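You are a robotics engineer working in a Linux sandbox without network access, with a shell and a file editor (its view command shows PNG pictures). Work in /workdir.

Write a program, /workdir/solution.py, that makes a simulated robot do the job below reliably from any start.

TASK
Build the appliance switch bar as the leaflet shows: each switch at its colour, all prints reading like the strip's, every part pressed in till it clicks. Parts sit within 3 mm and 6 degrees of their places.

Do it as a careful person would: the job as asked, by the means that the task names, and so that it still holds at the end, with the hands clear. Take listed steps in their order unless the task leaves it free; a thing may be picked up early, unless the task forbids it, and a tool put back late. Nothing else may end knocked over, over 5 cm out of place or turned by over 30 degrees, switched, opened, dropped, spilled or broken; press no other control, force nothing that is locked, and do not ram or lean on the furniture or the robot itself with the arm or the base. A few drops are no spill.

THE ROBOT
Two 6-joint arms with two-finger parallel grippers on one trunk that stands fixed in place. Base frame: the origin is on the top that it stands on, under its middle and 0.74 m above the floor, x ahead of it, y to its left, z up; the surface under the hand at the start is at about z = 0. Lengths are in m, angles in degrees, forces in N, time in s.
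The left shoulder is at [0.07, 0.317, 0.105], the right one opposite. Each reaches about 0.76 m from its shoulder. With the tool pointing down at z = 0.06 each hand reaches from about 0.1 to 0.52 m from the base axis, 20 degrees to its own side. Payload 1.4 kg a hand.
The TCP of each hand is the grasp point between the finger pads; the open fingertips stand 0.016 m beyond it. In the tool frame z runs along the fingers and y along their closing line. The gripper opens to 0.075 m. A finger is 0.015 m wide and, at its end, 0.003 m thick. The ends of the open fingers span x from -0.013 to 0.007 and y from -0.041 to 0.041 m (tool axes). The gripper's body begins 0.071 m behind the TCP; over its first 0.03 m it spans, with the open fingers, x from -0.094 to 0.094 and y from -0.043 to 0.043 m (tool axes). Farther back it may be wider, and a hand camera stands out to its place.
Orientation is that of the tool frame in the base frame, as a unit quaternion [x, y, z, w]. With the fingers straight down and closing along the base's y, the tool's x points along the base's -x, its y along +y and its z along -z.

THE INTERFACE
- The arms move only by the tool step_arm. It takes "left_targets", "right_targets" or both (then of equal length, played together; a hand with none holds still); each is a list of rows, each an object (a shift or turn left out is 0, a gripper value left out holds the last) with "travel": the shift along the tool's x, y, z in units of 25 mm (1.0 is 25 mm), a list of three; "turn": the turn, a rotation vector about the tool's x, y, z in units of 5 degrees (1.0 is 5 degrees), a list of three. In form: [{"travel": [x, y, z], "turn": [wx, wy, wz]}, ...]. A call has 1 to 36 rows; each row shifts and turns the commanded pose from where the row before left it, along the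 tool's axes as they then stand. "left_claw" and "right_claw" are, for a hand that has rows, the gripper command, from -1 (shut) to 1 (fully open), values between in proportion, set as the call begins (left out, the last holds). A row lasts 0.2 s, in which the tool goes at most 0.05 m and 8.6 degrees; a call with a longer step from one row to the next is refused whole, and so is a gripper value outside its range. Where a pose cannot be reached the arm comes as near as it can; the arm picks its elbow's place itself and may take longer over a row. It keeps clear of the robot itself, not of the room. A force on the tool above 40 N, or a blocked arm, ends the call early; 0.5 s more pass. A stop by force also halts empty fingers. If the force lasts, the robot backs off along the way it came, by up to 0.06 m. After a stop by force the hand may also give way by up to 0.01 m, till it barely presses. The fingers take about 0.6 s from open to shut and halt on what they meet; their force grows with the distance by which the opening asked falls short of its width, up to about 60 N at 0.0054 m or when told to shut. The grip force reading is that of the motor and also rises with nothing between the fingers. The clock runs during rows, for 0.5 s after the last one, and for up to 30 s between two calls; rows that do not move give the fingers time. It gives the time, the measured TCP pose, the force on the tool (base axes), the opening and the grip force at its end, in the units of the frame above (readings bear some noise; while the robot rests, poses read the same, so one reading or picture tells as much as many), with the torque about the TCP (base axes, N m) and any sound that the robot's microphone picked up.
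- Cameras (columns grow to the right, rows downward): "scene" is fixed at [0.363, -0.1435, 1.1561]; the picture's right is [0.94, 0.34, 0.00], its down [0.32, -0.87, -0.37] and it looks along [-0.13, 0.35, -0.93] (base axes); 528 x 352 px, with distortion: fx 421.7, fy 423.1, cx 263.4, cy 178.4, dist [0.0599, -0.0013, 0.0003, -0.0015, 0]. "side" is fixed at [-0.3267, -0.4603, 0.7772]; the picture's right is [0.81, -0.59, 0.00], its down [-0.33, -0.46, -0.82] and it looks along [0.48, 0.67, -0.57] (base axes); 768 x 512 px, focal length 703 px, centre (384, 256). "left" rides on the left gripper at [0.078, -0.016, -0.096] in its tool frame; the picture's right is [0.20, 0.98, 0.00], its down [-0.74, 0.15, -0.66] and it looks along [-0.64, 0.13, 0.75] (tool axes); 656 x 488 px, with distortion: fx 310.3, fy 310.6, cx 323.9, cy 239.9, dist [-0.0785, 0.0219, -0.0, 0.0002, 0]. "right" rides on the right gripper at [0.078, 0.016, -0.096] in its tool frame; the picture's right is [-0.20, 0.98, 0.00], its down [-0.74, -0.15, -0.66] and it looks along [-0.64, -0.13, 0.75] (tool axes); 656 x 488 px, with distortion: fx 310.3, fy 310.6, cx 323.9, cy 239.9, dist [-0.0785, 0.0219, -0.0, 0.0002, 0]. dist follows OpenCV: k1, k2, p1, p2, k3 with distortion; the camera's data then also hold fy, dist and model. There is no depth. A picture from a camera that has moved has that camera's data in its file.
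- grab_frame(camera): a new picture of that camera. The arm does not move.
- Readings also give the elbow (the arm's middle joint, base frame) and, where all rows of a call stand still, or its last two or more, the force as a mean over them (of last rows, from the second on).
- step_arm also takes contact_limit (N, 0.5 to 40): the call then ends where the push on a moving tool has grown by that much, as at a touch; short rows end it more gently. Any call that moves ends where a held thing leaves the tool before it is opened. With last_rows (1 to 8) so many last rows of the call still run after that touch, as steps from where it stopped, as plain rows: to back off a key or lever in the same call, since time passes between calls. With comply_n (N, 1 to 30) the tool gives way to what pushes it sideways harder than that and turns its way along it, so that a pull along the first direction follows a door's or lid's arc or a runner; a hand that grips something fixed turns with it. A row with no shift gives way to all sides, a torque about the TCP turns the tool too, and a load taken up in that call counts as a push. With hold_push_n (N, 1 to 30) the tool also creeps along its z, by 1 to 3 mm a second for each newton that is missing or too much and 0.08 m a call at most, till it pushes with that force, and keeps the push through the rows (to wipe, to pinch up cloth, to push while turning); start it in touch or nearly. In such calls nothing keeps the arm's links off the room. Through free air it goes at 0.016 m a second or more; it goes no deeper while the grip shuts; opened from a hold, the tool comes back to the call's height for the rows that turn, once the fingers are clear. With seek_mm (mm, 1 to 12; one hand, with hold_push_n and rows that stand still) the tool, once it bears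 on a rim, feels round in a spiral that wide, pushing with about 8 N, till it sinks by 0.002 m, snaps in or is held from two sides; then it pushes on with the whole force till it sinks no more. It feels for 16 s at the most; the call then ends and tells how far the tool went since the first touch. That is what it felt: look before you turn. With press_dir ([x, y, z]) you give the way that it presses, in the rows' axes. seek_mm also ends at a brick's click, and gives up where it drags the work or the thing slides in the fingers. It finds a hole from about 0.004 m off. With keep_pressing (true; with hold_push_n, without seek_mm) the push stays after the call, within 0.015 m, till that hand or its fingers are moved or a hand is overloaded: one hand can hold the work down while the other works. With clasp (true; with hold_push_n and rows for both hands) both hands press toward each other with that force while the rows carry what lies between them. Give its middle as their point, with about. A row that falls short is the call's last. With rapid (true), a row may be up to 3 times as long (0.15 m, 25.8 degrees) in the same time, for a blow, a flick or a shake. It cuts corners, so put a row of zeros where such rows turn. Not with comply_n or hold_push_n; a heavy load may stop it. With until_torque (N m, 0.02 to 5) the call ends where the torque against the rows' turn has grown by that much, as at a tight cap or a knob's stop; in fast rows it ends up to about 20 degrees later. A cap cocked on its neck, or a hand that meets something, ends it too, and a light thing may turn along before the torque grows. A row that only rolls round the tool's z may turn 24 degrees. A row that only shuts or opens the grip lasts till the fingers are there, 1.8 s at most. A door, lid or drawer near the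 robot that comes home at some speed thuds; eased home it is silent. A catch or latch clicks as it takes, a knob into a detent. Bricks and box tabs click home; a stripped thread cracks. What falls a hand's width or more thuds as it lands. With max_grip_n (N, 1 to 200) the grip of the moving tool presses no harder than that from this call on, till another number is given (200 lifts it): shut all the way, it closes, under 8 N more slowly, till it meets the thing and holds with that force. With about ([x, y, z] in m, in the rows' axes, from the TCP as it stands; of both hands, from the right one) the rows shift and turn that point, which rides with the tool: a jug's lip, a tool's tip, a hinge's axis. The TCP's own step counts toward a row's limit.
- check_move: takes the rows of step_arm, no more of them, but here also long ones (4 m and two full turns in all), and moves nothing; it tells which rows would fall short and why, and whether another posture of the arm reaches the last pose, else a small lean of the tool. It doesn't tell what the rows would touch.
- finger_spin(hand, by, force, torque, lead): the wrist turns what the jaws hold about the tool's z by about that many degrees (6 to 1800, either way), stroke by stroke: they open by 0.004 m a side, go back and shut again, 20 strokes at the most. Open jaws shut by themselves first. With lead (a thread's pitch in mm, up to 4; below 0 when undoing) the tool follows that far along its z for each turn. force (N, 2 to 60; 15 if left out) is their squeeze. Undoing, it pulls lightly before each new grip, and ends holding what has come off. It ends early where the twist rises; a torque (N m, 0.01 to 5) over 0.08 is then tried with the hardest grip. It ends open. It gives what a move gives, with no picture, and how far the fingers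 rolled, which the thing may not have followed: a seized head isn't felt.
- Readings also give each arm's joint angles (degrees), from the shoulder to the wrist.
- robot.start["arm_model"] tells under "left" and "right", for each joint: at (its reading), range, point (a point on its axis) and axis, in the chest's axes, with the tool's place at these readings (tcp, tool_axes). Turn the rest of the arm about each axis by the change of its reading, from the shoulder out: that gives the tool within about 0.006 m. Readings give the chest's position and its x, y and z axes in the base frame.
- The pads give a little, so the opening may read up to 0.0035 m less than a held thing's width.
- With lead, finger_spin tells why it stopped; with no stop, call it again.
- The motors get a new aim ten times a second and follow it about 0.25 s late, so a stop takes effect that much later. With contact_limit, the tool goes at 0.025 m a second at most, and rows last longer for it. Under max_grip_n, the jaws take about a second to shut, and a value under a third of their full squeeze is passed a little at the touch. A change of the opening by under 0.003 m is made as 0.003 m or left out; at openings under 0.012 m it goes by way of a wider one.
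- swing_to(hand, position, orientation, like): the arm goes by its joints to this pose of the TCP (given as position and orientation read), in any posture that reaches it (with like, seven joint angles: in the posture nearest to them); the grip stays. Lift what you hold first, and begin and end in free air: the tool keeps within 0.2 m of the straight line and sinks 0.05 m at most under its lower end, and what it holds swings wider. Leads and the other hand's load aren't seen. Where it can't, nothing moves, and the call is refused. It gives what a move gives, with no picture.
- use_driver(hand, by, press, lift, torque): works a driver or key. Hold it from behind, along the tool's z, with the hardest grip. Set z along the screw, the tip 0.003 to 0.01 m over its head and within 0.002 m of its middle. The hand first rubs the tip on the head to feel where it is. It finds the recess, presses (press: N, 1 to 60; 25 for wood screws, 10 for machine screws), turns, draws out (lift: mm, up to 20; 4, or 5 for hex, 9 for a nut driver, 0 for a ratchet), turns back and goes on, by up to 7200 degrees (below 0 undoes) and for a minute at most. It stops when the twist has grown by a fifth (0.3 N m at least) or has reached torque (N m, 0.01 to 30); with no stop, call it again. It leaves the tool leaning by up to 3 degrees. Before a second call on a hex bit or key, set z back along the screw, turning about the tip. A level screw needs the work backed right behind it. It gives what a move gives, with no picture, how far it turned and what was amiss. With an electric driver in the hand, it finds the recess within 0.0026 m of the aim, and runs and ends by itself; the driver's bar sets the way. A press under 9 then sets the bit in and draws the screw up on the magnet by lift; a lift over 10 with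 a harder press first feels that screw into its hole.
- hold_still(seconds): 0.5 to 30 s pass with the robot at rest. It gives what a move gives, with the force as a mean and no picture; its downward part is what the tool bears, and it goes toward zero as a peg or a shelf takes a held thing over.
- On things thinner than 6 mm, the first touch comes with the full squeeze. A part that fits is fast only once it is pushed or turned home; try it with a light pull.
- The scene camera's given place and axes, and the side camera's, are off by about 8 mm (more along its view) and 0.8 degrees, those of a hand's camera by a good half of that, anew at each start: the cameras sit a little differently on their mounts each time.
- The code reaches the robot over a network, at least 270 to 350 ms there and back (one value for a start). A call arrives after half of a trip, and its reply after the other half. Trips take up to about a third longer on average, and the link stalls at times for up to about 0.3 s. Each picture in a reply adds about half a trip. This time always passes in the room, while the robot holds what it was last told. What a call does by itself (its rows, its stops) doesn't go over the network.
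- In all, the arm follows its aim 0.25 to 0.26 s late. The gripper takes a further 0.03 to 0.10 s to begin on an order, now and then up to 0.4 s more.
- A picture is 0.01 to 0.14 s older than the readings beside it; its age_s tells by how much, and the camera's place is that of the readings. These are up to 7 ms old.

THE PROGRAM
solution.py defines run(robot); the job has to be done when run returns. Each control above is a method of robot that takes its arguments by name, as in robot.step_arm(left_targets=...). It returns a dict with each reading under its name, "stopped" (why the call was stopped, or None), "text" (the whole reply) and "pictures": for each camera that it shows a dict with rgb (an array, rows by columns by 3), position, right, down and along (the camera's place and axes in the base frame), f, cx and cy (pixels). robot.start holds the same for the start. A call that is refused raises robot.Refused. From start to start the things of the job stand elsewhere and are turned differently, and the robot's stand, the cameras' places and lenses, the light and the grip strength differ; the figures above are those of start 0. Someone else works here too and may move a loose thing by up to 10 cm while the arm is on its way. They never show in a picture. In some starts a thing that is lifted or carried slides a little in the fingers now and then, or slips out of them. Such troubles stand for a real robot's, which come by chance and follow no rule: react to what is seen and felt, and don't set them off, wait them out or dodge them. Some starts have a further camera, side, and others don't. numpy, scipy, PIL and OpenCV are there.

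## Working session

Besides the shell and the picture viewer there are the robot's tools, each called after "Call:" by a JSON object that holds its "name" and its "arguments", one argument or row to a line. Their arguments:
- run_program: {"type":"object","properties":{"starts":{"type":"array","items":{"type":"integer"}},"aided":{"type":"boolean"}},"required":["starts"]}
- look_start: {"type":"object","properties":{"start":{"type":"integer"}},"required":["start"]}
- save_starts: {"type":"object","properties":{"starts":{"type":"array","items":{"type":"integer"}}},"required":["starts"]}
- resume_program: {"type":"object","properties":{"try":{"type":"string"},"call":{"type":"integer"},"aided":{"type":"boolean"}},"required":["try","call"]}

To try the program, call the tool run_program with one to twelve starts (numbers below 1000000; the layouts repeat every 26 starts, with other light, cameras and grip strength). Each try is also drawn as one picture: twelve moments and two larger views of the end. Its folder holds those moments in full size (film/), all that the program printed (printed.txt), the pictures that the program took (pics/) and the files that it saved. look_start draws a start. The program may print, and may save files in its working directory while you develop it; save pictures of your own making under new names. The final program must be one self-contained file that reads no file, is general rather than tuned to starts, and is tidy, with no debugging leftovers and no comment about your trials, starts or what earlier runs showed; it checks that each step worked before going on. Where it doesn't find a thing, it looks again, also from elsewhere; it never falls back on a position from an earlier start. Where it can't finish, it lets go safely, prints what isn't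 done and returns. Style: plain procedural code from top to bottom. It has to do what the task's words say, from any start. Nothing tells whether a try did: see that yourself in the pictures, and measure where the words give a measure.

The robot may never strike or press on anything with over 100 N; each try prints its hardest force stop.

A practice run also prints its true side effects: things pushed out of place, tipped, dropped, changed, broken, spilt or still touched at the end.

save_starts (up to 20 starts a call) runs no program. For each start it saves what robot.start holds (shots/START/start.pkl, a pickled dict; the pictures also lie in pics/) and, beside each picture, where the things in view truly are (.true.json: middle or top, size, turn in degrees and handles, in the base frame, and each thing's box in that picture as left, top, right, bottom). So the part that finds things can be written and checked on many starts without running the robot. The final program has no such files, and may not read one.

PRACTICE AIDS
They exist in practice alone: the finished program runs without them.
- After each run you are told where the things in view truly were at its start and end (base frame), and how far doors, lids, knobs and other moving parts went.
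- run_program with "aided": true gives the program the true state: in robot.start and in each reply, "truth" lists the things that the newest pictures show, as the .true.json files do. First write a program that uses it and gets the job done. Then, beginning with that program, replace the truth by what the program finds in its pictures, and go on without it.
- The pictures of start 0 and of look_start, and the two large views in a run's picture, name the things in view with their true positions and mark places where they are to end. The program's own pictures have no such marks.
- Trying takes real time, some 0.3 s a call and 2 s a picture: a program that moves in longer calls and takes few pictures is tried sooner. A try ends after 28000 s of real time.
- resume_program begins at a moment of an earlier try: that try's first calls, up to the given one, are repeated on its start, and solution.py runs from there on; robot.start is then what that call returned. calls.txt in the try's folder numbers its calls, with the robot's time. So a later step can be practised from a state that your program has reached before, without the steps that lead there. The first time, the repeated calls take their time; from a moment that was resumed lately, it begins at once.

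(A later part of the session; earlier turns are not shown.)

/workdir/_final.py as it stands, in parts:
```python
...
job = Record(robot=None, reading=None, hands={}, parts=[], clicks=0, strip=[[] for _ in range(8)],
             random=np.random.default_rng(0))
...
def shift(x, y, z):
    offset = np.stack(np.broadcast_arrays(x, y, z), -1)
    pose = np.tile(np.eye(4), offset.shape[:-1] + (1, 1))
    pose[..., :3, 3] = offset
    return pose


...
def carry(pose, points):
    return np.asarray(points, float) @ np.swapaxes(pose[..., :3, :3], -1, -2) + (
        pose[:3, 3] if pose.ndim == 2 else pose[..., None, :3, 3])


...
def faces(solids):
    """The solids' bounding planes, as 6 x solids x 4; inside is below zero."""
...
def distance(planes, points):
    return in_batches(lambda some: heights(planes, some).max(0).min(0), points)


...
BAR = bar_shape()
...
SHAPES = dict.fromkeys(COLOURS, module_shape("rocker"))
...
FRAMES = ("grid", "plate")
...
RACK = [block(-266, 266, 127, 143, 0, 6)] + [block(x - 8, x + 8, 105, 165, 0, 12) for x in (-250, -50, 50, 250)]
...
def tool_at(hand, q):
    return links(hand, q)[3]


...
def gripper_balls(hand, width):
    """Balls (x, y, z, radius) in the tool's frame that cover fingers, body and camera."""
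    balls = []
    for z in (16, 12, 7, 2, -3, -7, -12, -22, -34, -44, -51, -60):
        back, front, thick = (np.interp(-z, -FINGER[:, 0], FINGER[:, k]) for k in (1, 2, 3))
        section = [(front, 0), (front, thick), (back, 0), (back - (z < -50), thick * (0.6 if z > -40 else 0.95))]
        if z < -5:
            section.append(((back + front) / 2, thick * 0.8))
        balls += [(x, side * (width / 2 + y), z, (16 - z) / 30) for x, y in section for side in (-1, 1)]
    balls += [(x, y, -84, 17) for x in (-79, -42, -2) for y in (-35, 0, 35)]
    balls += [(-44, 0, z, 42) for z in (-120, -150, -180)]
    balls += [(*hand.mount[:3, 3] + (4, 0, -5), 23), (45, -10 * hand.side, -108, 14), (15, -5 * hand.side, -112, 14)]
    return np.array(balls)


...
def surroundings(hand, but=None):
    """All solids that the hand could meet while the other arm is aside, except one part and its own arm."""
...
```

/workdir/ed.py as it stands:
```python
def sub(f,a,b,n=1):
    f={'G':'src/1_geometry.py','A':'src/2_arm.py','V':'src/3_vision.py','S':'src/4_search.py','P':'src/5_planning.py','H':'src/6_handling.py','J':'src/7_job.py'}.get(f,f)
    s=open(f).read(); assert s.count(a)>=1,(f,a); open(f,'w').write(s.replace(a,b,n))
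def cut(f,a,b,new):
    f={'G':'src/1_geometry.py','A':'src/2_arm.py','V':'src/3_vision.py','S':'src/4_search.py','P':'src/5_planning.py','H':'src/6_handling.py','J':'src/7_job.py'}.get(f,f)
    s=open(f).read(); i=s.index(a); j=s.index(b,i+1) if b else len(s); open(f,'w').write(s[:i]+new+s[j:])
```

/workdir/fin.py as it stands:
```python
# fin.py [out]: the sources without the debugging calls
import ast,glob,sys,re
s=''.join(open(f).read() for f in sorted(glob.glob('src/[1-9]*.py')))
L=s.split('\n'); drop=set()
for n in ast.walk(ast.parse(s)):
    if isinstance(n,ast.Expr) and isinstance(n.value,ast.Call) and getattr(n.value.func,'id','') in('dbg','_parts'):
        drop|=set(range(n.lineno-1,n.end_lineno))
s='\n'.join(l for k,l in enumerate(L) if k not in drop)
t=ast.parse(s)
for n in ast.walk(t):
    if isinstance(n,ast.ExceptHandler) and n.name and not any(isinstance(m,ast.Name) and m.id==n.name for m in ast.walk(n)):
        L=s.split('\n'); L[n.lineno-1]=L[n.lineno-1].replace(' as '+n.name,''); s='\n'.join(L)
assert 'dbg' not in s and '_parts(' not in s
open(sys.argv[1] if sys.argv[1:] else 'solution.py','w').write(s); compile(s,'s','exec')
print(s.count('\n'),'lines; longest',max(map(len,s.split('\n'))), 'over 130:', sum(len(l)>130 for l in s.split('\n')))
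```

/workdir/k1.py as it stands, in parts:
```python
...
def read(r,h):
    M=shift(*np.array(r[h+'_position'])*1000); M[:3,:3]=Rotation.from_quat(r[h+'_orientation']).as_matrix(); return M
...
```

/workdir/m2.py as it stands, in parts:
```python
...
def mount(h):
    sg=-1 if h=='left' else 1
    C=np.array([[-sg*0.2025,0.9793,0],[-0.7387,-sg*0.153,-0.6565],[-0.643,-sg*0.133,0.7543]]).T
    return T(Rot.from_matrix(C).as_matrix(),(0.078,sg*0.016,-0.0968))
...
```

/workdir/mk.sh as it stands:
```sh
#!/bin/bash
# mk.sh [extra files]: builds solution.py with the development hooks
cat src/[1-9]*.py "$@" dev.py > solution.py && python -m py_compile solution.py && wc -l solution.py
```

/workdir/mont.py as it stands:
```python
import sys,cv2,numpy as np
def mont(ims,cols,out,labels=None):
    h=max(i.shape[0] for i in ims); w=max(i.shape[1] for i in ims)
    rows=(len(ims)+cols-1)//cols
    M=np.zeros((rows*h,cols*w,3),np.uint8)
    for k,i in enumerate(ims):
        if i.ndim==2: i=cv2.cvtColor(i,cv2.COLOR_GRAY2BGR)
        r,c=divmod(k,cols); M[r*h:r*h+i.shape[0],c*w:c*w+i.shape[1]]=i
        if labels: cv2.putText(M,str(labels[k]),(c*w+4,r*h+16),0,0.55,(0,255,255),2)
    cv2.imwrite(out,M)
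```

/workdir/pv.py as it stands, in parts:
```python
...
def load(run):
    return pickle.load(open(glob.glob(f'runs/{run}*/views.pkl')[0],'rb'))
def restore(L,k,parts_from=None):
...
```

View /workdir/v/a.png

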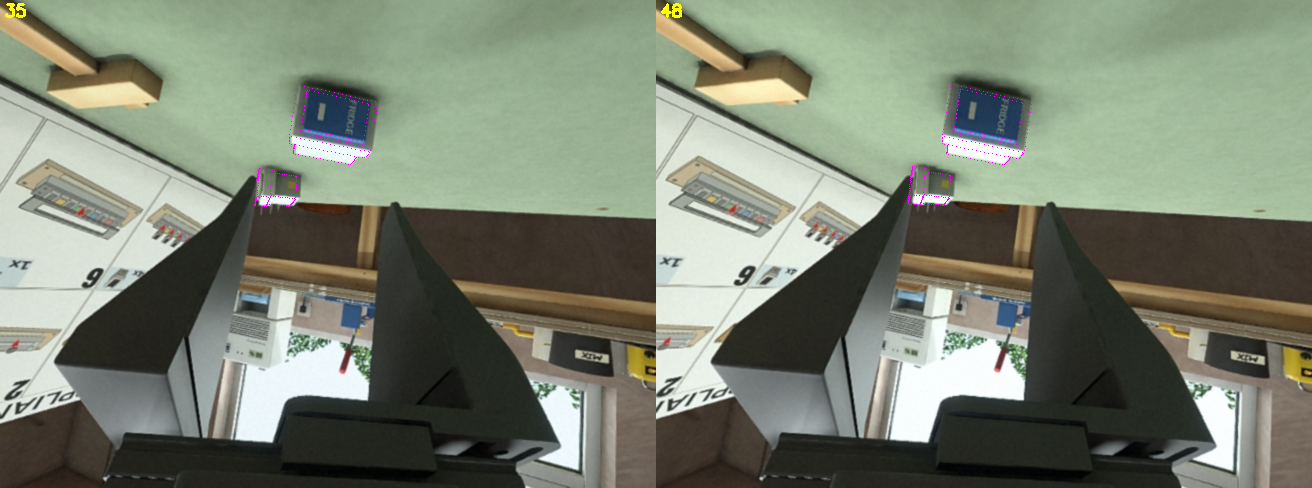

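```bash
cd /workdir; export OMP_NUM_THREADS=1; cat > y23.py <<'EOF'
from pv import *
L=load('050_start141'); v=restore(L,35); h=v.hand
q=np.array([46,2,131,7,-9,-12.])
part=[p for p in job.parts if p.kind=='blue'][0]
for name,qq in (('stalled',q),('aim',q-np.array([0.1,-2.3,-1.1,4.2,3.1,-0.2]))):
    tool=tool_at(h,qq); B=gripper_balls(h,54); P=carry(tool,B[:,:3]); S=surroundings(h,part)
    D=np.array([distance(faces([s]),P) for s in S]); g=np.minimum(D.min(0),P[:,2])-B[:,3]
    print(name,'tool',tool[:3,3])
    for k in np.argsort(g)[:5]: print('  ball',B[k],'at',P[k],'gap %.1f'%g[k],'solid',D[:,k].argmin(),'d %.1f'%D[:,k].min())
    cam=tool@h.mount; print('  camera',cam[:3,3],'axes',cam[:3,:3].T.tolist())
    print('  board corners in camera frame',carry(inv(cam),[(-160,-55,18),(-160,-30,18),(-160,0,18),(-128,-26,48)]))
EOF
python y23.py
```

```text
stalled tool [-269.76   18.25   36.48]
  ball [ 75.65 -14.11 -95.61  23.  ] at [-158.34  -28.3    58.4 ] gap 6.3 solid 33 d 29.3
  ball [ 7.6 29.8 16.   0. ] at [-288.25   -4.92   18.5 ] gap 18.5 solid 7 d 109.9
  ball [ 7.6 27.  16.   0. ] at [-286.89   -2.47   18.59] gap 18.6 solid 7 d 107.5
  ball [  7.6 -27.   16.    0. ] at [-260.68   44.71   20.34] gap 20.3 solid 7 d 60.3
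  ball [  7.6 -29.8  16.    0. ] at [-259.32   47.15   20.43] gap 20.4 solid 7 d 57.8
  camera [-163.84  -25.21   57.31] axes [[-0.34004149925599064, -0.9251476038249489, -0.16874148843925207], [-0.1938862636078499, -0.10660968940644511, 0.9752140744005127], [-0.9202064418204893, 0.3643299126638075, -0.14312169357039142]]
  board corners in camera frame [[ 32.89 -35.9   -8.76]
 [  9.76 -38.57   0.35]
 [-17.99 -41.77  11.28]
 [ -9.88 -15.94 -31.94]]
aim tool [-279.13   15.82   25.67]
  ball [ 75.65 -14.11 -95.61  23.  ] at [-165.52  -26.78   44.18] gap 3.2 solid 0 d 26.2
  ball [  7.6 -29.8  16.    0. ] at [-270.23   44.66    8.62] gap 8.6 solid 7 d 60.3
  ball [  7.6 -27.   16.    0. ] at [-271.52   42.18    8.63] gap 8.6 solid 7 d 62.8
  ball [ 7.6 27.  16.   0. ] at [-296.27   -5.82    8.91] gap 8.9 solid 7 d 110.8
  ball [ 7.6 29.8 16.   0. ] at [-297.55   -8.3     8.93] gap 8.9 solid 7 d 113.3
  camera [-171.16  -23.88   43.23] axes [[-0.316864226757552, -0.9387091167998062, -0.13572861097892058], [-0.15263853060187013, -0.09076880474081184, 0.9841049248233781], [-0.9361081886069795, 0.332545061792914, -0.11452179312299712]]
  board corners in camera frame [[ 29.1  -23.71 -17.9 ]
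 [  5.63 -25.98  -9.59]
 [-22.53 -28.7    0.39]
 [-12.34  -1.71 -41.65]]
```

```bash
cd /workdir; export OMP_NUM_THREADS=1; cat > y24.py <<'EOF'
# near passes of the camera: points of the surroundings in the nominal camera's frame, for picks that arrived freely and those that stalled
from pv import *
def nominal(side):
    m=shift(78,-16*side,-96.8); m[:3,:3]=Rotation.from_matrix(np.transpose([(0.2025*side,0.9793,0),(-0.7387,0.153*side,-0.6565),(-0.643,0.133*side,0.7543)])).as_matrix(); return m
out=[]
for d in sorted(glob.glob('runs/04[3-9]*/views.pkl')+glob.glob('runs/05*/views.pkl')):
    L=pickle.load(open(d,'rb')); txt=open(d.replace('views.pkl','dev.txt')).read()
    for m in re.finditer(r'v(\d+)\]   arrive \[(.*?)\] dq \[(.*?)\] q \[(.*?)\] gap \[(.*?)\] \[(.*?)\]',txt):
        k=int(m[1]); off=np.array(m[2].split(),float); F=np.array(m[6].split(','),float); q=np.array(m[4].split(),float)
        if k+1>=len(L): continue
        e=L[k]; job.hands=e['hands']; job.parts=L[k+1]['parts']; h=job.hands[e['hand'].name]; n=L[k+1]['hand']
        free=norm(off)<3.5 and norm(F)<6 and n.held is not None and n.name==h.name
        stall=norm(off)>4 and norm(F)>7
        if not(free or stall): continue
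        tool=shift(*off)@n.source if free else tool_at(h,q)
        S=[*BAR.solids,*RACK,*[s for p,hh in zip(job.parts,L[k+1]['held']) if p.fitted or p.kind in FRAMES and not hh for s in carry(p.pose,SHAPES[p.kind].hull)]]
        pl=faces(S); g=[]
        for mt in (h.mount,nominal(h.side)):
            c=carry(tool,[mt[:3,3]+(4,0,-5)]); g.append(min(distance(pl,c)[0],c[0,2])-23)
        out.append((d[5:17],k,free,g[0],g[1],h.mount[:3,3]-nominal(h.side)[:3,3],tool,S,h.side,off,F))
pickle.dump([o for o in out if min(o[3],o[4])<25],open('campass.pkl','wb'))
print(len(out))
for o in sorted([o for o in out if o[2]],key=lambda o:o[4])[:14]: print('free',o[0],o[1],'calibrated %.1f nominal %.1f'%o[3:5],o[5])
for o in out:
    if not o[2]: print('STALL',o[0],o[1],'calibrated %.1f nominal %.1f'%o[3:5],o[5],o[9],o[10])
EOF
python y24.py
```

```text
1503
free 049_start133 82 calibrated -0.6 nominal -2.4 [1.51 1.84 1.28]
free 046_start104 34 calibrated 0.2 nominal -0.8 [-5.98 -2.49  5.5 ]
free 049_start136 84 calibrated -2.1 nominal 0.4 [ 5.36 -0.87 -1.6 ]
free 050_start143 31 calibrated -0.4 nominal 0.4 [-0.96 -2.9   2.07]
free 047_start106 134 calibrated 3.7 nominal 1.0 [-5.31  6.63  1.35]
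free 050_start145 54 calibrated 3.3 nominal 1.2 [ 3.6  -3.19 -6.14]
free 050_start140 95 calibrated 5.3 nominal 1.3 [ 4.89  2.62 -9.95]
free 048_start120 104 calibrated 2.0 nominal 2.8 [ 3.19 -4.99 -1.84]
free 048_start124 85 calibrated 5.5 nominal 3.2 [-1.07 -2.36 -2.01]
free 048_start118 73 calibrated 4.6 nominal 3.2 [-2.84  0.93 -0.09]
free 049_start137 79 calibrated -0.3 nominal 3.3 [-0.72 -0.55  5.67]
free 045_start94/ 101 calibrated 4.0 nominal 3.3 [-2.55  0.52  3.55]
free 048_start127 39 calibrated 3.9 nominal 3.4 [ 2.5  -0.61 -3.09]
free 048_start120 96 calibrated 9.4 nominal 3.5 [ 3.19 -4.99 -1.84]
STALL 046_start103 82 calibrated -4.2 nominal -11.4 [-5.07 -2.66  9.84] [-12.6   5.6  13.3] [-2.5  3.5 13.9]
STALL 046_start103 90 calibrated 5.9 nominal -4.5 [-5.07 -2.66  9.84] [-9.   5.6 13.8] [-0.2  2.3 15.9]
STALL 046_start103 100 calibrated -1.6 nominal -11.5 [-5.07 -2.66  9.84] [-10.8   6.3  15. ] [-1.8  2.7 15.1]
STALL 050_start141 35 calibrated 6.3 nominal -2.3 [-6.35  1.89  6.19] [ 9.5  2.3 10.8] [-4.3 -2.6 13.2]
STALL 050_start141 48 calibrated 6.3 nominal -2.3 [-6.35  1.89  6.19] [ 8.1  0.6 10.7] [-4.3 -3.  13.6]
STALL 050_start141 49 calibrated 6.3 nominal -2.3 [-6.35  1.89  6.19] [ 8.5  1.2 11.5] [-3.8 -2.2 15.3]
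STALL 050_start141 61 calibrated 1.9 nominal -6.8 [-6.35  1.89  6.19] [ 9.4 -0.1 10.9] [-6.4 -2.9 15.7]
```

```bash
cd /workdir; export OMP_NUM_THREADS=1; cat > _e.py <<'EOF'
from ed import *
sub('A','''    balls += [(*hand.mount[:3, 3] + (4, 0, -5), 23), (45, -10 * hand.side, -108, 14), (15, -5 * hand.side, -112, 14)]
''','''    balls += [(82, -16 * hand.side, -102, 24), (45, -10 * hand.side, -108, 14), (15, -5 * hand.side, -112, 14)]
''')
EOF
python _e.py; python fin.py _final.py; python lint.py; ./mk.sh; cp -r src src_051
```

```text
1975 lines; longest 120 over 130: 0
unused top {'_', 'run'}
attrs never read set()
2041 solution.py
```

Call:
{"name": "run_program", "arguments": {
  "starts": [161,164,167,170,171,173,181,187,190,196,197,199]
}}

```text
start 161: the program ran to its end; ended at 1306 s after 639 calls; force stops 0; side effects: none; picture: runs/051_start161/film.png
truly, at the start (base frame, m): cable grommet middle [0.147, 0.09, 0.008], turned -5.0 degrees; cable grommet middle [0.09, -0.164, 0.008], turned -85.0 degrees; grid frame middle [0.42, 0.265, 0.017], turned -90.0 degrees; red oven switch module middle [0.103, 0.022, 0.012], turned -117.0 degrees; blue fridge switch module middle [0.211, 0.454, 0.012], turned 26.0 degrees; green washer switch module middle [0.126, 0.206, 0.012], turned 88.0 degrees; yellow hood switch module middle [0.262, 0.336, 0.012], turned -68.0 degrees; fuse module middle [0.359, 0.142, 0.012], turned -170.0 degrees; fuse module middle [0.333, 0.39, 0.012], turned 63.0 degrees; fuse module middle [0.426, -0.288, 0.012], turned 74.0 degrees; fuse module middle [0.21, 0.193, 0.012], turned -10.0 degrees; clip-on face plate middle [0.42, -0.045, 0.017], turned -90.0 degrees; blue tap valve middle [0.415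, -0.38, 0.035], turned -90.0 degrees; spout bush middle [0.33, -0.375, 0.011], turned -90.0 degrees; valve shroud middle [0.255, -0.325, 0.017], turned -90.0 degrees; red tap valve middle [0.415, -0.45, 0.035], turned -90.0 degrees
truly, at the end (base frame, m): cable grommet middle [0.285, 0.05, 0.024], turned 162.0 degrees; cable grommet middle [0.285, 0.17, 0.024], turned 19.0 degrees; grid frame middle [0.285, 0.11, 0.053], turned -90.0 degrees; red oven switch module middle [0.285, 0.201, 0.053], turned -90.0 degrees; blue fridge switch module middle [0.285, 0.149, 0.053], turned -90.0 degrees; green washer switch module middle [0.285, 0.097, 0.053], turned -90.0 degrees; yellow hood switch module middle [0.285, 0.045, 0.053], turned -90.0 degrees; fuse module middle [0.285, 0.123, 0.052], turned -90.0 degrees; fuse module middle [0.285, 0.175, 0.052], turned -90.0 degrees; fuse module middle [0.285, 0.071, 0.052], turned -90.0 degrees; fuse module middle [0.285, 0.019, 0.052], turned -90.0 degrees; clip-on face plate middle [0.285, 0.11, 0.062], turned -90.0 degrees; valve shroud middle [0.255, -0.325, 0.017], turned -90.0 degrees; spout bush middle [0.33, -0.375, 0.011], turned -90.0 degrees; blue index button middle [0.245, -0.4, 0.008], turned -90.0 degrees; blue tap valve middle [0.415, -0.38, 0.035], turned -90.0 degrees

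start 164: the program ran to its end; ended at 1248 s after 612 calls; force stops 0; side effects: none; picture: runs/051_start164/film.png
truly, at the start (base frame, m): cable grommet middle [0.183, -0.241, 0.008], turned 28.0 degrees; cable grommet middle [0.196, -0.108, 0.008], turned 169.0 degrees; grid frame middle [0.42, 0.265, 0.017], turned -90.0 degrees; red oven switch module middle [0.155, 0.057, 0.012], turned 167.0 degrees; blue fridge switch module middle [0.286, 0.506, 0.012], turned 109.0 degrees; green washer switch module middle [0.241, 0.381, 0.012], turned -94.0 degrees; yellow hood switch module middle [0.242, 0.303, 0.012], turned -119.0 degrees; fuse module middle [0.202, 0.231, 0.012], turned 29.0 degrees; fuse module middle [0.364, 0.239, 0.012], turned 30.0 degrees; fuse module middle [0.081, -0.105, 0.012], turned 143.0 degrees; fuse module middle [0.228, 0.511, 0.012], turned 5.0 degrees; clip-on face plate middle [0.42, -0.045, 0.017], turned -90.0 degrees; blue tap valve middle [0.415, -0.38, 0.035], turned -90.0 degrees; spout bush middle [0.33, -0.375, 0.011], turned -90.0 degrees; valve shroud middle [0.255, -0.325, 0.017], turned -90.0 degrees; red tap valve middle [0.415, -0.45, 0.035], turned -90.0 degrees
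truly, at the end (base frame, m): cable grommet middle [0.285, 0.17, 0.024], turned 134.0 degrees; cable grommet middle [0.285, 0.05, 0.024], turned -133.0 degrees; grid frame middle [0.285, 0.11, 0.053], turned -90.0 degrees; red oven switch module middle [0.285, 0.201, 0.053], turned -90.0 degrees; blue fridge switch module middle [0.285, 0.149, 0.053], turned -90.0 degrees; green washer switch module middle [0.285, 0.097, 0.053], turned -90.0 degrees; yellow hood switch module middle [0.285, 0.045, 0.053], turned -90.0 degrees; fuse module middle [0.285, 0.175, 0.052], turned -90.0 degrees; fuse module middle [0.285, 0.071, 0.052], turned -90.0 degrees; fuse module middle [0.285, 0.123, 0.052], turned -90.0 degrees; fuse module middle [0.285, 0.019, 0.052], turned -90.0 degrees; clip-on face plate middle [0.285, 0.11, 0.062], turned -90.0 degrees; valve shroud middle [0.255, -0.325, 0.017], turned -90.0 degrees; spout bush middle [0.33, -0.375, 0.011], turned -90.0 degrees; blue index button middle [0.245, -0.4, 0.008], turned -90.0 degrees; blue tap valve middle [0.415, -0.38, 0.035], turned -90.0 degrees

start 167: the program ran to its end; ended at 1345 s after 664 calls; force stops 0; side effects: none; picture: runs/051_start167/film.png
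truly, at the start (base frame, m): cable grommet middle [0.351, -0.124, 0.008], turned -108.0 degrees; cable grommet middle [0.321, -0.008, 0.008], turned -79.0 degrees; grid frame middle [0.42, 0.465, 0.017], turned -90.0 degrees; red oven switch module middle [0.219, 0.095, 0.012], turned -127.0 degrees; blue fridge switch module middle [0.31, 0.601, 0.012], turned 63.0 degrees; green washer switch module middle [0.365, 0.47, 0.012], turned -128.0 degrees; yellow hood switch module middle [0.036, 0.628, 0.012], turned -68.0 degrees; fuse module middle [0.391, 0.702, 0.012], turned 146.0 degrees; fuse module middle [0.088, 0.546, 0.012], turned -8.0 degrees; fuse module middle [0.203, -0.067, 0.012], turned -92.0 degrees; fuse module middle [0.131, 0.387, 0.012], turned -63.0 degrees; clip-on face plate middle [0.42, 0.155, 0.017], turned -90.0 degrees; red tap valve middle [0.415, -0.25, 0.035], turned -90.0 degrees; cross handle middle [0.33, -0.265, 0.007], turned -100.0 degrees; blue tap valve middle [0.415, -0.18, 0.035], turned -90.0 degrees; spout bush middle [0.33, -0.175, 0.011], turned -90.0 degrees
truly, at the end (base frame, m): cable grommet middle [0.285, 0.37, 0.024], turned -64.0 degrees; cable grommet middle [0.285, 0.25, 0.024], turned -35.0 degrees; grid frame middle [0.285, 0.31, 0.053], turned -90.0 degrees; red oven switch module middle [0.285, 0.401, 0.053], turned -90.0 degrees; blue fridge switch module middle [0.285, 0.349, 0.053], turned -90.0 degrees; green washer switch module middle [0.285, 0.297, 0.053], turned -90.0 degrees; yellow hood switch module middle [0.285, 0.245, 0.053], turned -90.0 degrees; fuse module middle [0.285, 0.323, 0.052], turned -90.0 degrees; fuse module middle [0.285, 0.375, 0.052], turned -90.0 degrees; fuse module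 middle [0.285, 0.219, 0.052], turned -90.0 degrees; fuse module middle [0.285, 0.271, 0.052], turned -90.0 degrees; clip-on face plate middle [0.285, 0.31, 0.062], turned -90.0 degrees; pillar base ring middle [0.245, -0.275, 0.004], turned -90.0 degrees; cross handle middle [0.33, -0.265, 0.007], turned -100.0 degrees; blue index button middle [0.245, -0.2, 0.008], turned -90.0 degrees; spout bush middle [0.33, -0.175, 0.011], turned -90.0 degrees

start 170: the program ran to its end; ended at 1374 s after 670 calls; force stops 0; side effects: none; picture: runs/051_start170/film.png
truly, at the start (base frame, m): cable grommet middle [0.027, 0.094, 0.008], turned -73.0 degrees; cable grommet middle [0.139, -0.019, 0.008], turned -61.0 degrees; grid frame middle [0.37, 0.315, 0.017], turned -90.0 degrees; red oven switch module middle [0.281, -0.135, 0.012], turned 142.0 degrees; blue fridge switch module middle [0.223, 0.477, 0.012], turned 146.0 degrees; green washer switch module middle [0.157, 0.303, 0.012], turned -46.0 degrees; yellow hood switch module middle [0.291, 0.547, 0.012], turned -3.0 degrees; fuse module middle [0.098, 0.488, 0.012], turned -155.0 degrees; fuse module middle [0.278, 0.341, 0.012], turned -172.0 degrees; fuse module middle [0.317, 0.089, 0.012], turned -18.0 degrees; fuse module middle [0.035, 0.565, 0.012], turned 130.0 degrees; clip-on face plate middle [0.37, 0.005, 0.017], turned -90.0 degrees; blue tap valve middle [0.365, -0.33, 0.035], turned -90.0 degrees; red tap valve middle [0.365, -0.4, 0.035], turned -90.0 degrees; spout bush middle [0.28, -0.325, 0.011], turned -90.0 degrees; leaflet middle [0.534, 0.425, 0.133], turned -90.0 degrees
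truly, at the end (base frame, m): cable grommet middle [0.235, 0.22, 0.024], turned -149.0 degrees; cable grommet middle [0.235, 0.1, 0.024], turned -75.0 degrees; grid frame middle [0.235, 0.16, 0.053], turned -90.0 degrees; red oven switch module middle [0.235, 0.251, 0.053], turned -90.0 degrees; blue fridge switch module middle [0.235, 0.199, 0.053], turned -90.0 degrees; green washer switch module middle [0.235, 0.147, 0.053], turned -90.0 degrees; yellow hood switch module middle [0.235, 0.095, 0.053], turned -90.0 degrees; fuse module middle [0.235, 0.225, 0.052], turned -90.0 degrees; fuse module middle [0.235, 0.121, 0.052], turned -90.0 degrees; fuse module middle [0.235, 0.069, 0.052], turned -90.0 degrees; fuse module middle [0.235, 0.173, 0.052], turned -90.0 degrees; clip-on face plate middle [0.235, 0.16, 0.062], turned -90.0 degrees; spout bush middle [0.28, -0.325, 0.011], turned -90.0 degrees; valve shroud middle [0.205, -0.275, 0.017], turned -90.0 degrees; blue tap valve middle [0.365, -0.33, 0.035], turned -90.0 degrees; blue index button middle [0.195, -0.35, 0.008], turned -90.0 degrees

start 171: the program ran to its end; ended at 1323 s after 642 calls; force stops 0; side effects: none; picture: runs/051_start171/film.png
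truly, at the start (base frame, m): cable grommet middle [0.228, -0.212, 0.008], turned -10.0 degrees; cable grommet middle [0.212, -0.131, 0.008], turned -151.0 degrees; grid frame middle [0.37, 0.315, 0.017], turned -90.0 degrees; red oven switch module middle [0.157, 0.05, 0.012], turned 24.0 degrees; blue fridge switch module middle [0.211, 0.503, 0.012], turned -143.0 degrees; green washer switch module middle [0.067, 0.535, 0.012], turned 3.0 degrees; yellow hood switch module middle [0.324, 0.551, 0.012], turned 64.0 degrees; fuse module middle [0.311, 0.143, 0.012], turned -5.0 degrees; fuse module middle [0.127, 0.526, 0.012], turned 84.0 degrees; fuse module middle [0.122, -0.076, 0.012], turned -6.0 degrees; fuse module middle [0.104, 0.428, 0.012], turned -148.0 degrees; clip-on face plate middle [0.37, 0.005, 0.017], turned -90.0 degrees; blue tap valve middle [0.365, -0.33, 0.035], turned -90.0 degrees; red tap valve middle [0.365, -0.4, 0.035], turned -90.0 degrees; spout bush middle [0.28, -0.325, 0.011], turned -90.0 degrees; leaflet middle [0.534, 0.425, 0.133], turned -90.0 degrees
truly, at the end (base frame, m): cable grommet middle [0.235, 0.22, 0.024], turned 5.0 degrees; cable grommet middle [0.235, 0.1, 0.024], turned -47.0 degrees; grid frame middle [0.235, 0.16, 0.053], turned -90.0 degrees; red oven switch module middle [0.235, 0.251, 0.053], turned -90.0 degrees; blue fridge switch module middle [0.235, 0.199, 0.053], turned -90.0 degrees; green washer switch module middle [0.235, 0.147, 0.053], turned -90.0 degrees; yellow hood switch module middle [0.235, 0.095, 0.053], turned -90.0 degrees; fuse module middle [0.235, 0.069, 0.052], turned -90.0 degrees; fuse module middle [0.235, 0.173, 0.052], turned -90.0 degrees; fuse module middle [0.235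, 0.121, 0.052], turned -90.0 degrees; fuse module middle [0.235, 0.225, 0.052], turned -90.0 degrees; clip-on face plate middle [0.235, 0.16, 0.062], turned -90.0 degrees; spout bush middle [0.28, -0.325, 0.011], turned -90.0 degrees; valve shroud middle [0.205, -0.275, 0.017], turned -90.0 degrees; blue tap valve middle [0.365, -0.33, 0.035], turned -90.0 degrees; blue index button middle [0.195, -0.35, 0.008], turned -90.0 degrees

start 173: the program ran to its end; ended at 1348 s after 662 calls; force stops 0; side effects: none; picture: runs/051_start173/film.png
truly, at the start (base frame, m): cable grommet middle [0.415, -0.299, 0.008], turned -47.0 degrees; cable grommet middle [0.191, -0.089, 0.008], turned 111.0 degrees; grid frame middle [0.42, 0.265, 0.017], turned -90.0 degrees; red oven switch module middle [0.339, -0.287, 0.012], turned -149.0 degrees; blue fridge switch module middle [0.294, 0.294, 0.012], turned 23.0 degrees; green washer switch module middle [0.167, 0.305, 0.012], turned -98.0 degrees; yellow hood switch module middle [0.428, 0.53, 0.012], turned -71.0 degrees; fuse module middle [0.144, 0.218, 0.012], turned -156.0 degrees; fuse module middle [0.135, 0.134, 0.012], turned 82.0 degrees; fuse module middle [0.279, -0.072, 0.012], turned 174.0 degrees; fuse module middle [0.262, 0.466, 0.012], turned 89.0 degrees; clip-on face plate middle [0.419, -0.05, 0.017], turned -91.0 degrees; blue tap valve middle [0.415, -0.38, 0.035], turned -90.0 degrees; spout bush middle [0.33, -0.375, 0.011], turned -90.0 degrees; valve shroud middle [0.255, -0.325, 0.017], turned -90.0 degrees; red tap valve middle [0.415, -0.45, 0.035], turned -90.0 degrees
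truly, at the end (base frame, m): cable grommet middle [0.285, 0.17, 0.024], turned 114.0 degrees; cable grommet middle [0.285, 0.05, 0.024], turned -173.0 degrees; grid frame middle [0.285, 0.11, 0.053], turned -90.0 degrees; red oven switch module middle [0.285, 0.201, 0.053], turned -90.0 degrees; blue fridge switch module middle [0.285, 0.149, 0.053], turned -90.0 degrees; green washer switch module middle [0.285, 0.097, 0.053], turned -90.0 degrees; yellow hood switch module middle [0.285, 0.045, 0.053], turned -90.0 degrees; fuse module middle [0.285, 0.175, 0.052], turned -90.0 degrees; fuse module middle [0.285, 0.123, 0.052], turned -90.0 degrees; fuse module middle [0.285, 0.019, 0.052], turned -90.0 degrees; fuse module middle [0.285, 0.071, 0.052], turned -90.0 degrees; clip-on face plate middle [0.285, 0.11, 0.062], turned -90.0 degrees; valve shroud middle [0.255, -0.325, 0.017], turned -90.0 degrees; spout bush middle [0.33, -0.375, 0.011], turned -90.0 degrees; blue index button middle [0.245, -0.4, 0.008], turned -90.0 degrees; blue tap valve middle [0.415, -0.38, 0.035], turned -90.0 degrees

start 181: the program ran to its end; ended at 1126 s after 560 calls; force stops 0; side effects: none; picture: runs/051_start181/film.png
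truly, at the start (base frame, m): cable grommet middle [0.089, 0.043, 0.008], turned 158.0 degrees; cable grommet middle [0.236, 0.063, 0.008], turned 12.0 degrees; grid frame middle [0.42, 0.465, 0.017], turned -90.0 degrees; red oven switch module middle [0.31, -0.063, 0.012], turned -121.0 degrees; blue fridge switch module middle [0.208, 0.424, 0.012], turned -170.0 degrees; green washer switch module middle [0.251, 0.642, 0.012], turned 155.0 degrees; yellow hood switch module middle [0.371, 0.766, 0.012], turned 147.0 degrees; fuse module middle [0.428, 0.65, 0.012], turned -129.0 degrees; fuse module middle [0.239, 0.739, 0.012], turned 49.0 degrees; fuse module middle [0.305, 0.016, 0.012], turned -86.0 degrees; fuse module middle [0.314, 0.62, 0.012], turned 7.0 degrees; clip-on face plate middle [0.42, 0.155, 0.017], turned -90.0 degrees; red tap valve middle [0.415, -0.25, 0.035], turned -90.0 degrees; cross handle middle [0.33, -0.265, 0.007], turned -100.0 degrees; blue tap valve middle [0.415, -0.18, 0.035], turned -90.0 degrees; spout bush middle [0.33, -0.175, 0.011], turned -90.0 degrees
truly, at the end (base frame, m): cable grommet middle [0.285, 0.37, 0.024], turned -111.0 degrees; cable grommet middle [0.285, 0.25, 0.024], turned 72.0 degrees; grid frame middle [0.285, 0.31, 0.053], turned -90.0 degrees; red oven switch module middle [0.285, 0.401, 0.053], turned -90.0 degrees; blue fridge switch module middle [0.285, 0.349, 0.053], turned -90.0 degrees; green washer switch module middle [0.285, 0.297, 0.053], turned -90.0 degrees; yellow hood switch module middle [0.285, 0.245, 0.053], turned -90.0 degrees; fuse module middle [0.285, 0.271, 0.052], turned -90.0 degrees; fuse module middle [0.285, 0.323, 0.052], turned -90.0 degrees; fuse module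 middle [0.285, 0.219, 0.052], turned -90.0 degrees; fuse module middle [0.285, 0.375, 0.052], turned -90.0 degrees; clip-on face plate middle [0.285, 0.31, 0.062], turned -90.0 degrees; pillar base ring middle [0.245, -0.275, 0.004], turned -90.0 degrees; cross handle middle [0.33, -0.265, 0.007], turned -100.0 degrees; blue index button middle [0.245, -0.2, 0.008], turned -90.0 degrees; spout bush middle [0.33, -0.175, 0.011], turned -90.0 degrees

start 187: the program ran to its end; ended at 1443 s after 698 calls; force stops 0; side effects: none; picture: runs/051_start187/film.png
truly, at the start (base frame, m): cable grommet middle [0.147, 0.09, 0.008], turned -5.0 degrees; cable grommet middle [0.09, -0.164, 0.008], turned -85.0 degrees; grid frame middle [0.42, 0.265, 0.017], turned -90.0 degrees; red oven switch module middle [0.103, 0.022, 0.012], turned -117.0 degrees; blue fridge switch module middle [0.211, 0.454, 0.012], turned 26.0 degrees; green washer switch module middle [0.126, 0.206, 0.012], turned 88.0 degrees; yellow hood switch module middle [0.262, 0.336, 0.012], turned -68.0 degrees; fuse module middle [0.359, 0.142, 0.012], turned -170.0 degrees; fuse module middle [0.333, 0.39, 0.012], turned 63.0 degrees; fuse module middle [0.426, -0.288, 0.012], turned 74.0 degrees; fuse module middle [0.21, 0.193, 0.012], turned -10.0 degrees; clip-on face plate middle [0.42, -0.045, 0.017], turned -90.0 degrees; blue tap valve middle [0.415, -0.38, 0.035], turned -90.0 degrees; spout bush middle [0.33, -0.375, 0.011], turned -90.0 degrees; valve shroud middle [0.255, -0.325, 0.017], turned -90.0 degrees; red tap valve middle [0.415, -0.45, 0.035], turned -90.0 degrees
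truly, at the end (base frame, m): cable grommet middle [0.285, 0.05, 0.024], turned 161.0 degrees; cable grommet middle [0.285, 0.17, 0.024], turned 4.0 degrees; grid frame middle [0.285, 0.11, 0.053], turned -90.0 degrees; red oven switch module middle [0.285, 0.201, 0.053], turned -90.0 degrees; blue fridge switch module middle [0.285, 0.149, 0.053], turned -90.0 degrees; green washer switch module middle [0.285, 0.097, 0.053], turned -90.0 degrees; yellow hood switch module middle [0.285, 0.045, 0.053], turned -90.0 degrees; fuse module middle [0.285, 0.071, 0.052], turned -90.0 degrees; fuse module middle [0.285, 0.175, 0.052], turned -90.0 degrees; fuse module middle [0.285, 0.019, 0.052], turned -90.0 degrees; fuse module middle [0.285, 0.123, 0.052], turned -90.0 degrees; clip-on face plate middle [0.285, 0.11, 0.062], turned -90.0 degrees; valve shroud middle [0.255, -0.325, 0.017], turned -90.0 degrees; spout bush middle [0.33, -0.375, 0.011], turned -90.0 degrees; blue index button middle [0.245, -0.4, 0.008], turned -90.0 degrees; blue tap valve middle [0.415, -0.38, 0.035], turned -90.0 degrees

start 190: the program ran to its end; ended at 1226 s after 604 calls; force stops 0; side effects: none; picture: runs/051_start190/film.png
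truly, at the start (base frame, m): cable grommet middle [0.183, -0.241, 0.008], turned 28.0 degrees; cable grommet middle [0.196, -0.108, 0.008], turned 169.0 degrees; grid frame middle [0.42, 0.265, 0.017], turned -90.0 degrees; red oven switch module middle [0.155, 0.057, 0.012], turned 167.0 degrees; blue fridge switch module middle [0.286, 0.506, 0.012], turned 109.0 degrees; green washer switch module middle [0.241, 0.381, 0.012], turned -94.0 degrees; yellow hood switch module middle [0.242, 0.303, 0.012], turned -119.0 degrees; fuse module middle [0.202, 0.231, 0.012], turned 29.0 degrees; fuse module middle [0.364, 0.239, 0.012], turned 30.0 degrees; fuse module middle [0.081, -0.105, 0.012], turned 143.0 degrees; fuse module middle [0.228, 0.511, 0.012], turned 5.0 degrees; clip-on face plate middle [0.42, -0.045, 0.017], turned -90.0 degrees; blue tap valve middle [0.415, -0.38, 0.035], turned -90.0 degrees; spout bush middle [0.33, -0.375, 0.011], turned -90.0 degrees; valve shroud middle [0.255, -0.325, 0.017], turned -90.0 degrees; red tap valve middle [0.415, -0.45, 0.035], turned -90.0 degrees
truly, at the end (base frame, m): cable grommet middle [0.285, 0.17, 0.024], turned -2.0 degrees; cable grommet middle [0.285, 0.05, 0.024], turned -135.0 degrees; grid frame middle [0.285, 0.11, 0.053], turned -90.0 degrees; red oven switch module middle [0.285, 0.201, 0.053], turned -90.0 degrees; blue fridge switch module middle [0.285, 0.149, 0.053], turned -90.0 degrees; green washer switch module middle [0.285, 0.097, 0.053], turned -90.0 degrees; yellow hood switch module middle [0.285, 0.045, 0.053], turned -90.0 degrees; fuse module middle [0.285, 0.175, 0.052], turned -90.0 degrees; fuse module middle [0.285, 0.123, 0.052], turned -90.0 degrees; fuse module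 middle [0.285, 0.071, 0.052], turned -90.0 degrees; fuse module middle [0.285, 0.019, 0.052], turned -90.0 degrees; clip-on face plate middle [0.285, 0.11, 0.062], turned -90.0 degrees; valve shroud middle [0.255, -0.325, 0.017], turned -90.0 degrees; spout bush middle [0.33, -0.375, 0.011], turned -90.0 degrees; blue index button middle [0.245, -0.4, 0.008], turned -90.0 degrees; blue tap valve middle [0.415, -0.38, 0.035], turned -90.0 degrees

start 196: the program ran to its end; ended at 1207 s after 587 calls; force stops 0; side effects: none; picture: runs/051_start196/film.png
truly, at the start (base frame, m): cable grommet middle [0.027, 0.094, 0.008], turned -73.0 degrees; cable grommet middle [0.139, -0.019, 0.008], turned -61.0 degrees; grid frame middle [0.37, 0.315, 0.017], turned -90.0 degrees; red oven switch module middle [0.281, -0.135, 0.012], turned 142.0 degrees; blue fridge switch module middle [0.223, 0.477, 0.012], turned 146.0 degrees; green washer switch module middle [0.157, 0.303, 0.012], turned -46.0 degrees; yellow hood switch module middle [0.291, 0.547, 0.012], turned -3.0 degrees; fuse module middle [0.098, 0.488, 0.012], turned -155.0 degrees; fuse module middle [0.278, 0.341, 0.012], turned -172.0 degrees; fuse module middle [0.317, 0.089, 0.012], turned -18.0 degrees; fuse module middle [0.035, 0.565, 0.012], turned 130.0 degrees; clip-on face plate middle [0.37, 0.005, 0.017], turned -90.0 degrees; blue tap valve middle [0.365, -0.33, 0.035], turned -90.0 degrees; red tap valve middle [0.365, -0.4, 0.035], turned -90.0 degrees; spout bush middle [0.28, -0.325, 0.011], turned -90.0 degrees; leaflet middle [0.534, 0.425, 0.133], turned -90.0 degrees
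truly, at the end (base frame, m): cable grommet middle [0.235, 0.22, 0.024], turned 31.0 degrees; cable grommet middle [0.235, 0.1, 0.024], turned 14.0 degrees; grid frame middle [0.235, 0.16, 0.053], turned -90.0 degrees; red oven switch module middle [0.235, 0.251, 0.053], turned -90.0 degrees; blue fridge switch module middle [0.235, 0.199, 0.053], turned -90.0 degrees; green washer switch module middle [0.235, 0.147, 0.053], turned -90.0 degrees; yellow hood switch module middle [0.235, 0.095, 0.053], turned -90.0 degrees; fuse module middle [0.235, 0.173, 0.052], turned -90.0 degrees; fuse module middle [0.235, 0.225, 0.052], turned -90.0 degrees; fuse module middle [0.235, 0.069, 0.052], turned -90.0 degrees; fuse module middle [0.235, 0.121, 0.052], turned -90.0 degrees; clip-on face plate middle [0.235, 0.16, 0.062], turned -90.0 degrees; spout bush middle [0.28, -0.325, 0.011], turned -90.0 degrees; valve shroud middle [0.205, -0.275, 0.017], turned -90.0 degrees; blue tap valve middle [0.365, -0.33, 0.035], turned -90.0 degrees; blue index button middle [0.195, -0.35, 0.008], turned -90.0 degrees

start 197: the program ran to its end; ended at 1490 s after 703 calls; force stops 0; side effects: none; picture: runs/051_start197/film.png
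truly, at the start (base frame, m): cable grommet middle [0.228, -0.212, 0.008], turned -10.0 degrees; cable grommet middle [0.212, -0.131, 0.008], turned -151.0 degrees; grid frame middle [0.37, 0.315, 0.017], turned -90.0 degrees; red oven switch module middle [0.157, 0.05, 0.012], turned 24.0 degrees; blue fridge switch module middle [0.211, 0.503, 0.012], turned -143.0 degrees; green washer switch module middle [0.067, 0.535, 0.012], turned 3.0 degrees; yellow hood switch module middle [0.324, 0.551, 0.012], turned 64.0 degrees; fuse module middle [0.311, 0.143, 0.012], turned -5.0 degrees; fuse module middle [0.127, 0.526, 0.012], turned 84.0 degrees; fuse module middle [0.122, -0.076, 0.012], turned -6.0 degrees; fuse module middle [0.104, 0.428, 0.012], turned -148.0 degrees; clip-on face plate middle [0.37, 0.005, 0.017], turned -90.0 degrees; blue tap valve middle [0.365, -0.33, 0.035], turned -90.0 degrees; red tap valve middle [0.365, -0.4, 0.035], turned -90.0 degrees; spout bush middle [0.28, -0.325, 0.011], turned -90.0 degrees; leaflet middle [0.534, 0.425, 0.133], turned -90.0 degrees
truly, at the end (base frame, m): cable grommet middle [0.235, 0.22, 0.024], turned 6.0 degrees; cable grommet middle [0.235, 0.1, 0.024], turned 49.0 degrees; grid frame middle [0.235, 0.16, 0.053], turned -90.0 degrees; red oven switch module middle [0.235, 0.251, 0.053], turned -90.0 degrees; blue fridge switch module middle [0.235, 0.199, 0.053], turned -90.0 degrees; green washer switch module middle [0.235, 0.147, 0.053], turned -90.0 degrees; yellow hood switch module middle [0.235, 0.095, 0.053], turned -90.0 degrees; fuse module middle [0.235, 0.173, 0.052], turned -89.0 degrees; fuse module middle [0.235, 0.121, 0.052], turned -90.0 degrees; fuse module middle [0.235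, 0.069, 0.052], turned -90.0 degrees; fuse module middle [0.235, 0.225, 0.052], turned -90.0 degrees; clip-on face plate middle [0.235, 0.16, 0.062], turned -90.0 degrees; spout bush middle [0.28, -0.325, 0.011], turned -90.0 degrees; valve shroud middle [0.205, -0.275, 0.017], turned -90.0 degrees; blue tap valve middle [0.365, -0.33, 0.035], turned -90.0 degrees; blue index button middle [0.195, -0.35, 0.008], turned -90.0 degrees

start 199: the program ran to its end; ended at 1533 s after 742 calls; force stops 0; side effects: none; picture: runs/051_start199/film.png
truly, at the start (base frame, m): cable grommet middle [0.415, -0.299, 0.008], turned -47.0 degrees; cable grommet middle [0.191, -0.089, 0.008], turned 111.0 degrees; grid frame middle [0.42, 0.265, 0.017], turned -90.0 degrees; red oven switch module middle [0.339, -0.287, 0.012], turned -149.0 degrees; blue fridge switch module middle [0.294, 0.294, 0.012], turned 23.0 degrees; green washer switch module middle [0.167, 0.305, 0.012], turned -98.0 degrees; yellow hood switch module middle [0.428, 0.53, 0.012], turned -71.0 degrees; fuse module middle [0.144, 0.218, 0.012], turned -156.0 degrees; fuse module middle [0.135, 0.134, 0.012], turned 82.0 degrees; fuse module middle [0.279, -0.072, 0.012], turned 174.0 degrees; fuse module middle [0.262, 0.466, 0.012], turned 89.0 degrees; clip-on face plate middle [0.419, -0.05, 0.017], turned -91.0 degrees; blue tap valve middle [0.415, -0.38, 0.035], turned -90.0 degrees; spout bush middle [0.33, -0.375, 0.011], turned -90.0 degrees; valve shroud middle [0.255, -0.325, 0.017], turned -90.0 degrees; red tap valve middle [0.415, -0.45, 0.035], turned -90.0 degrees
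truly, at the end (base frame, m): cable grommet middle [0.285, 0.17, 0.024], turned -16.0 degrees; cable grommet middle [0.285, 0.05, 0.024], turned -161.0 degrees; grid frame middle [0.285, 0.11, 0.053], turned -90.0 degrees; red oven switch module middle [0.285, 0.201, 0.053], turned -90.0 degrees; blue fridge switch module middle [0.285, 0.149, 0.053], turned -90.0 degrees; green washer switch module middle [0.285, 0.097, 0.053], turned -90.0 degrees; yellow hood switch module middle [0.285, 0.045, 0.053], turned -90.0 degrees; fuse module middle [0.285, 0.175, 0.052], turned -90.0 degrees; fuse module middle [0.285, 0.123, 0.052], turned -90.0 degrees; fuse module middle [0.285, 0.019, 0.052], turned -90.0 degrees; fuse module middle [0.285, 0.071, 0.052], turned -90.0 degrees; clip-on face plate middle [0.285, 0.11, 0.062], turned -90.0 degrees; valve shroud middle [0.255, -0.325, 0.017], turned -90.0 degrees; spout bush middle [0.33, -0.375, 0.011], turned -90.0 degrees; blue index button middle [0.245, -0.4, 0.008], turned -90.0 degrees; blue tap valve middle [0.415, -0.38, 0.035], turned -90.0 degrees
```

```bash
cd /workdir; python sm.py 051; cat runs/051*/printed.txt | head
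```

```text
051_start161 .GRO ..GRO .GRI ..GRE .!no clear way for arm@48 .RED ...YEL .!no clear way for arm@63 ...BLU .!no clear way for arm@73 ...FUS ...FUS .recons ...FUS ....FUS .PLA  real time 790 cpu 75 mem 234 
051_start164 .GRO .!no clear way for arm@25 ..GRO .GRI ...RED ...YEL ..BLU ....GRE ...FUS ..FUS ..FUS ..FUS .seek@124 PLA  real time 772 cpu 61 mem 232 
051_start167 .GRO .!has left fingers@24 .GRO .GRI ...BLU ...GRE ...RED .....YEL .FUS .!no clear way for arm@87 ..FUS .!no clear way for arm@96 .!no clear way for arm@96 .!no clear way for arm@96 shove@96 !no clear way for arm@96 ....b FUS .!no clear way for arm@110 shove@110 !no clear way for arm@110 .!no clear way for arm@112 .!no clear way for arm@112 shove@112 !no clear way for arm@112 shove@112 !no clear way for arm@112 shove@112 !no clear way for arm@112 shove@112 !no clear way for arm@112 shove@112 !no clear way for arm@112 nograsp@113 shove@113 .!no clear way for arm@114 !in recovery arm was st@114 shove@114 lost@116 ..FUS .PLA  real time 831 cpu 88 mem 228 
051_start170 .GRO? press@25 .GRO? press@32 .GRI ..BLU .!slip@48 nograsp@49 .topple ....YEL shove@67 ....GRE .lost@82 .....RED ..recons !slip@98 ..FUS ..FUS ..FUS ....FUS .PLA  real time 856 cpu 85 mem 259 
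051_start171 .lost@26 .GRO ..GRO .GRI ...RED ...POP@65 BLU? press@66 ..GRE ..YEL ..FUS .!arm fell short@90 .!no clear way for arm@90 ...FUS ...FUS ....FUS .PLA  real time 793 cpu 73 mem 256 
051_start173 .GRO .b GRO? press@37 .GRI ...GRE ..BLU ...b RED .......YEL ..FUS ...FUS ..FUS ..FUS .seek@124 PLA  real time 837 cpu 66 mem 259 
051_start181 .GRO ..GRO .GRI ...BLU ...GRE ..RED ...YEL .!slip@74 ..b FUS ..FUS ..FUS ....FUS .PLA  real time 707 cpu 48 mem 233 
051_start187 .GRO ..GRO .GRI ..GRE ..RED ....b seek@67 b !did not go in@67 b seek@73 b !did not go in@73 .YEL ..BLU .!no clear way for arm@88 ...FUS ...FUS ....FUS ....FUS .PLA  real time 919 cpu 79 mem 258 
051_start190 .GRO .!no clear way for arm@21 ..GRO .GRI ...b RED ..BLU ...YEL ...GRE ...FUS ..FUS ..b FUS ..FUS .PLA  real time 775 cpu 58 mem 224 
051_start196 .GRO .GRO? press@25 .GRI ..BLU ..YEL nograsp@46 ....RED shove@63 recons shove@64 recons lost@66 ....GRE ....FUS ..FUS ..FUS ..FUS .seek@118 PLA  real time 791 cpu 73 mem 268 
051_start197 .!has left fingers@19 .GRO ..GRO .GRI ...RED ...BLU ..YEL .!fingers did not get ro@76 ......!slip@87 ..GRE ..FUS ..FUS ..!slip@114 .!slip@117 ..FUS ....b FUS .PLA  real time 899 cpu 91 mem 264 
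051_start199 .!has left fingers@14 .GRO ..GRO .GRI ...GRE ..BLU ...RED ...!slip@79 .recons ...nograsp@89 shove@89 lost@91 ..topple ....YEL ...FUS ...FUS ..FUS ..FUS .PLA  real time 909 cpu 79 mem 265 
```

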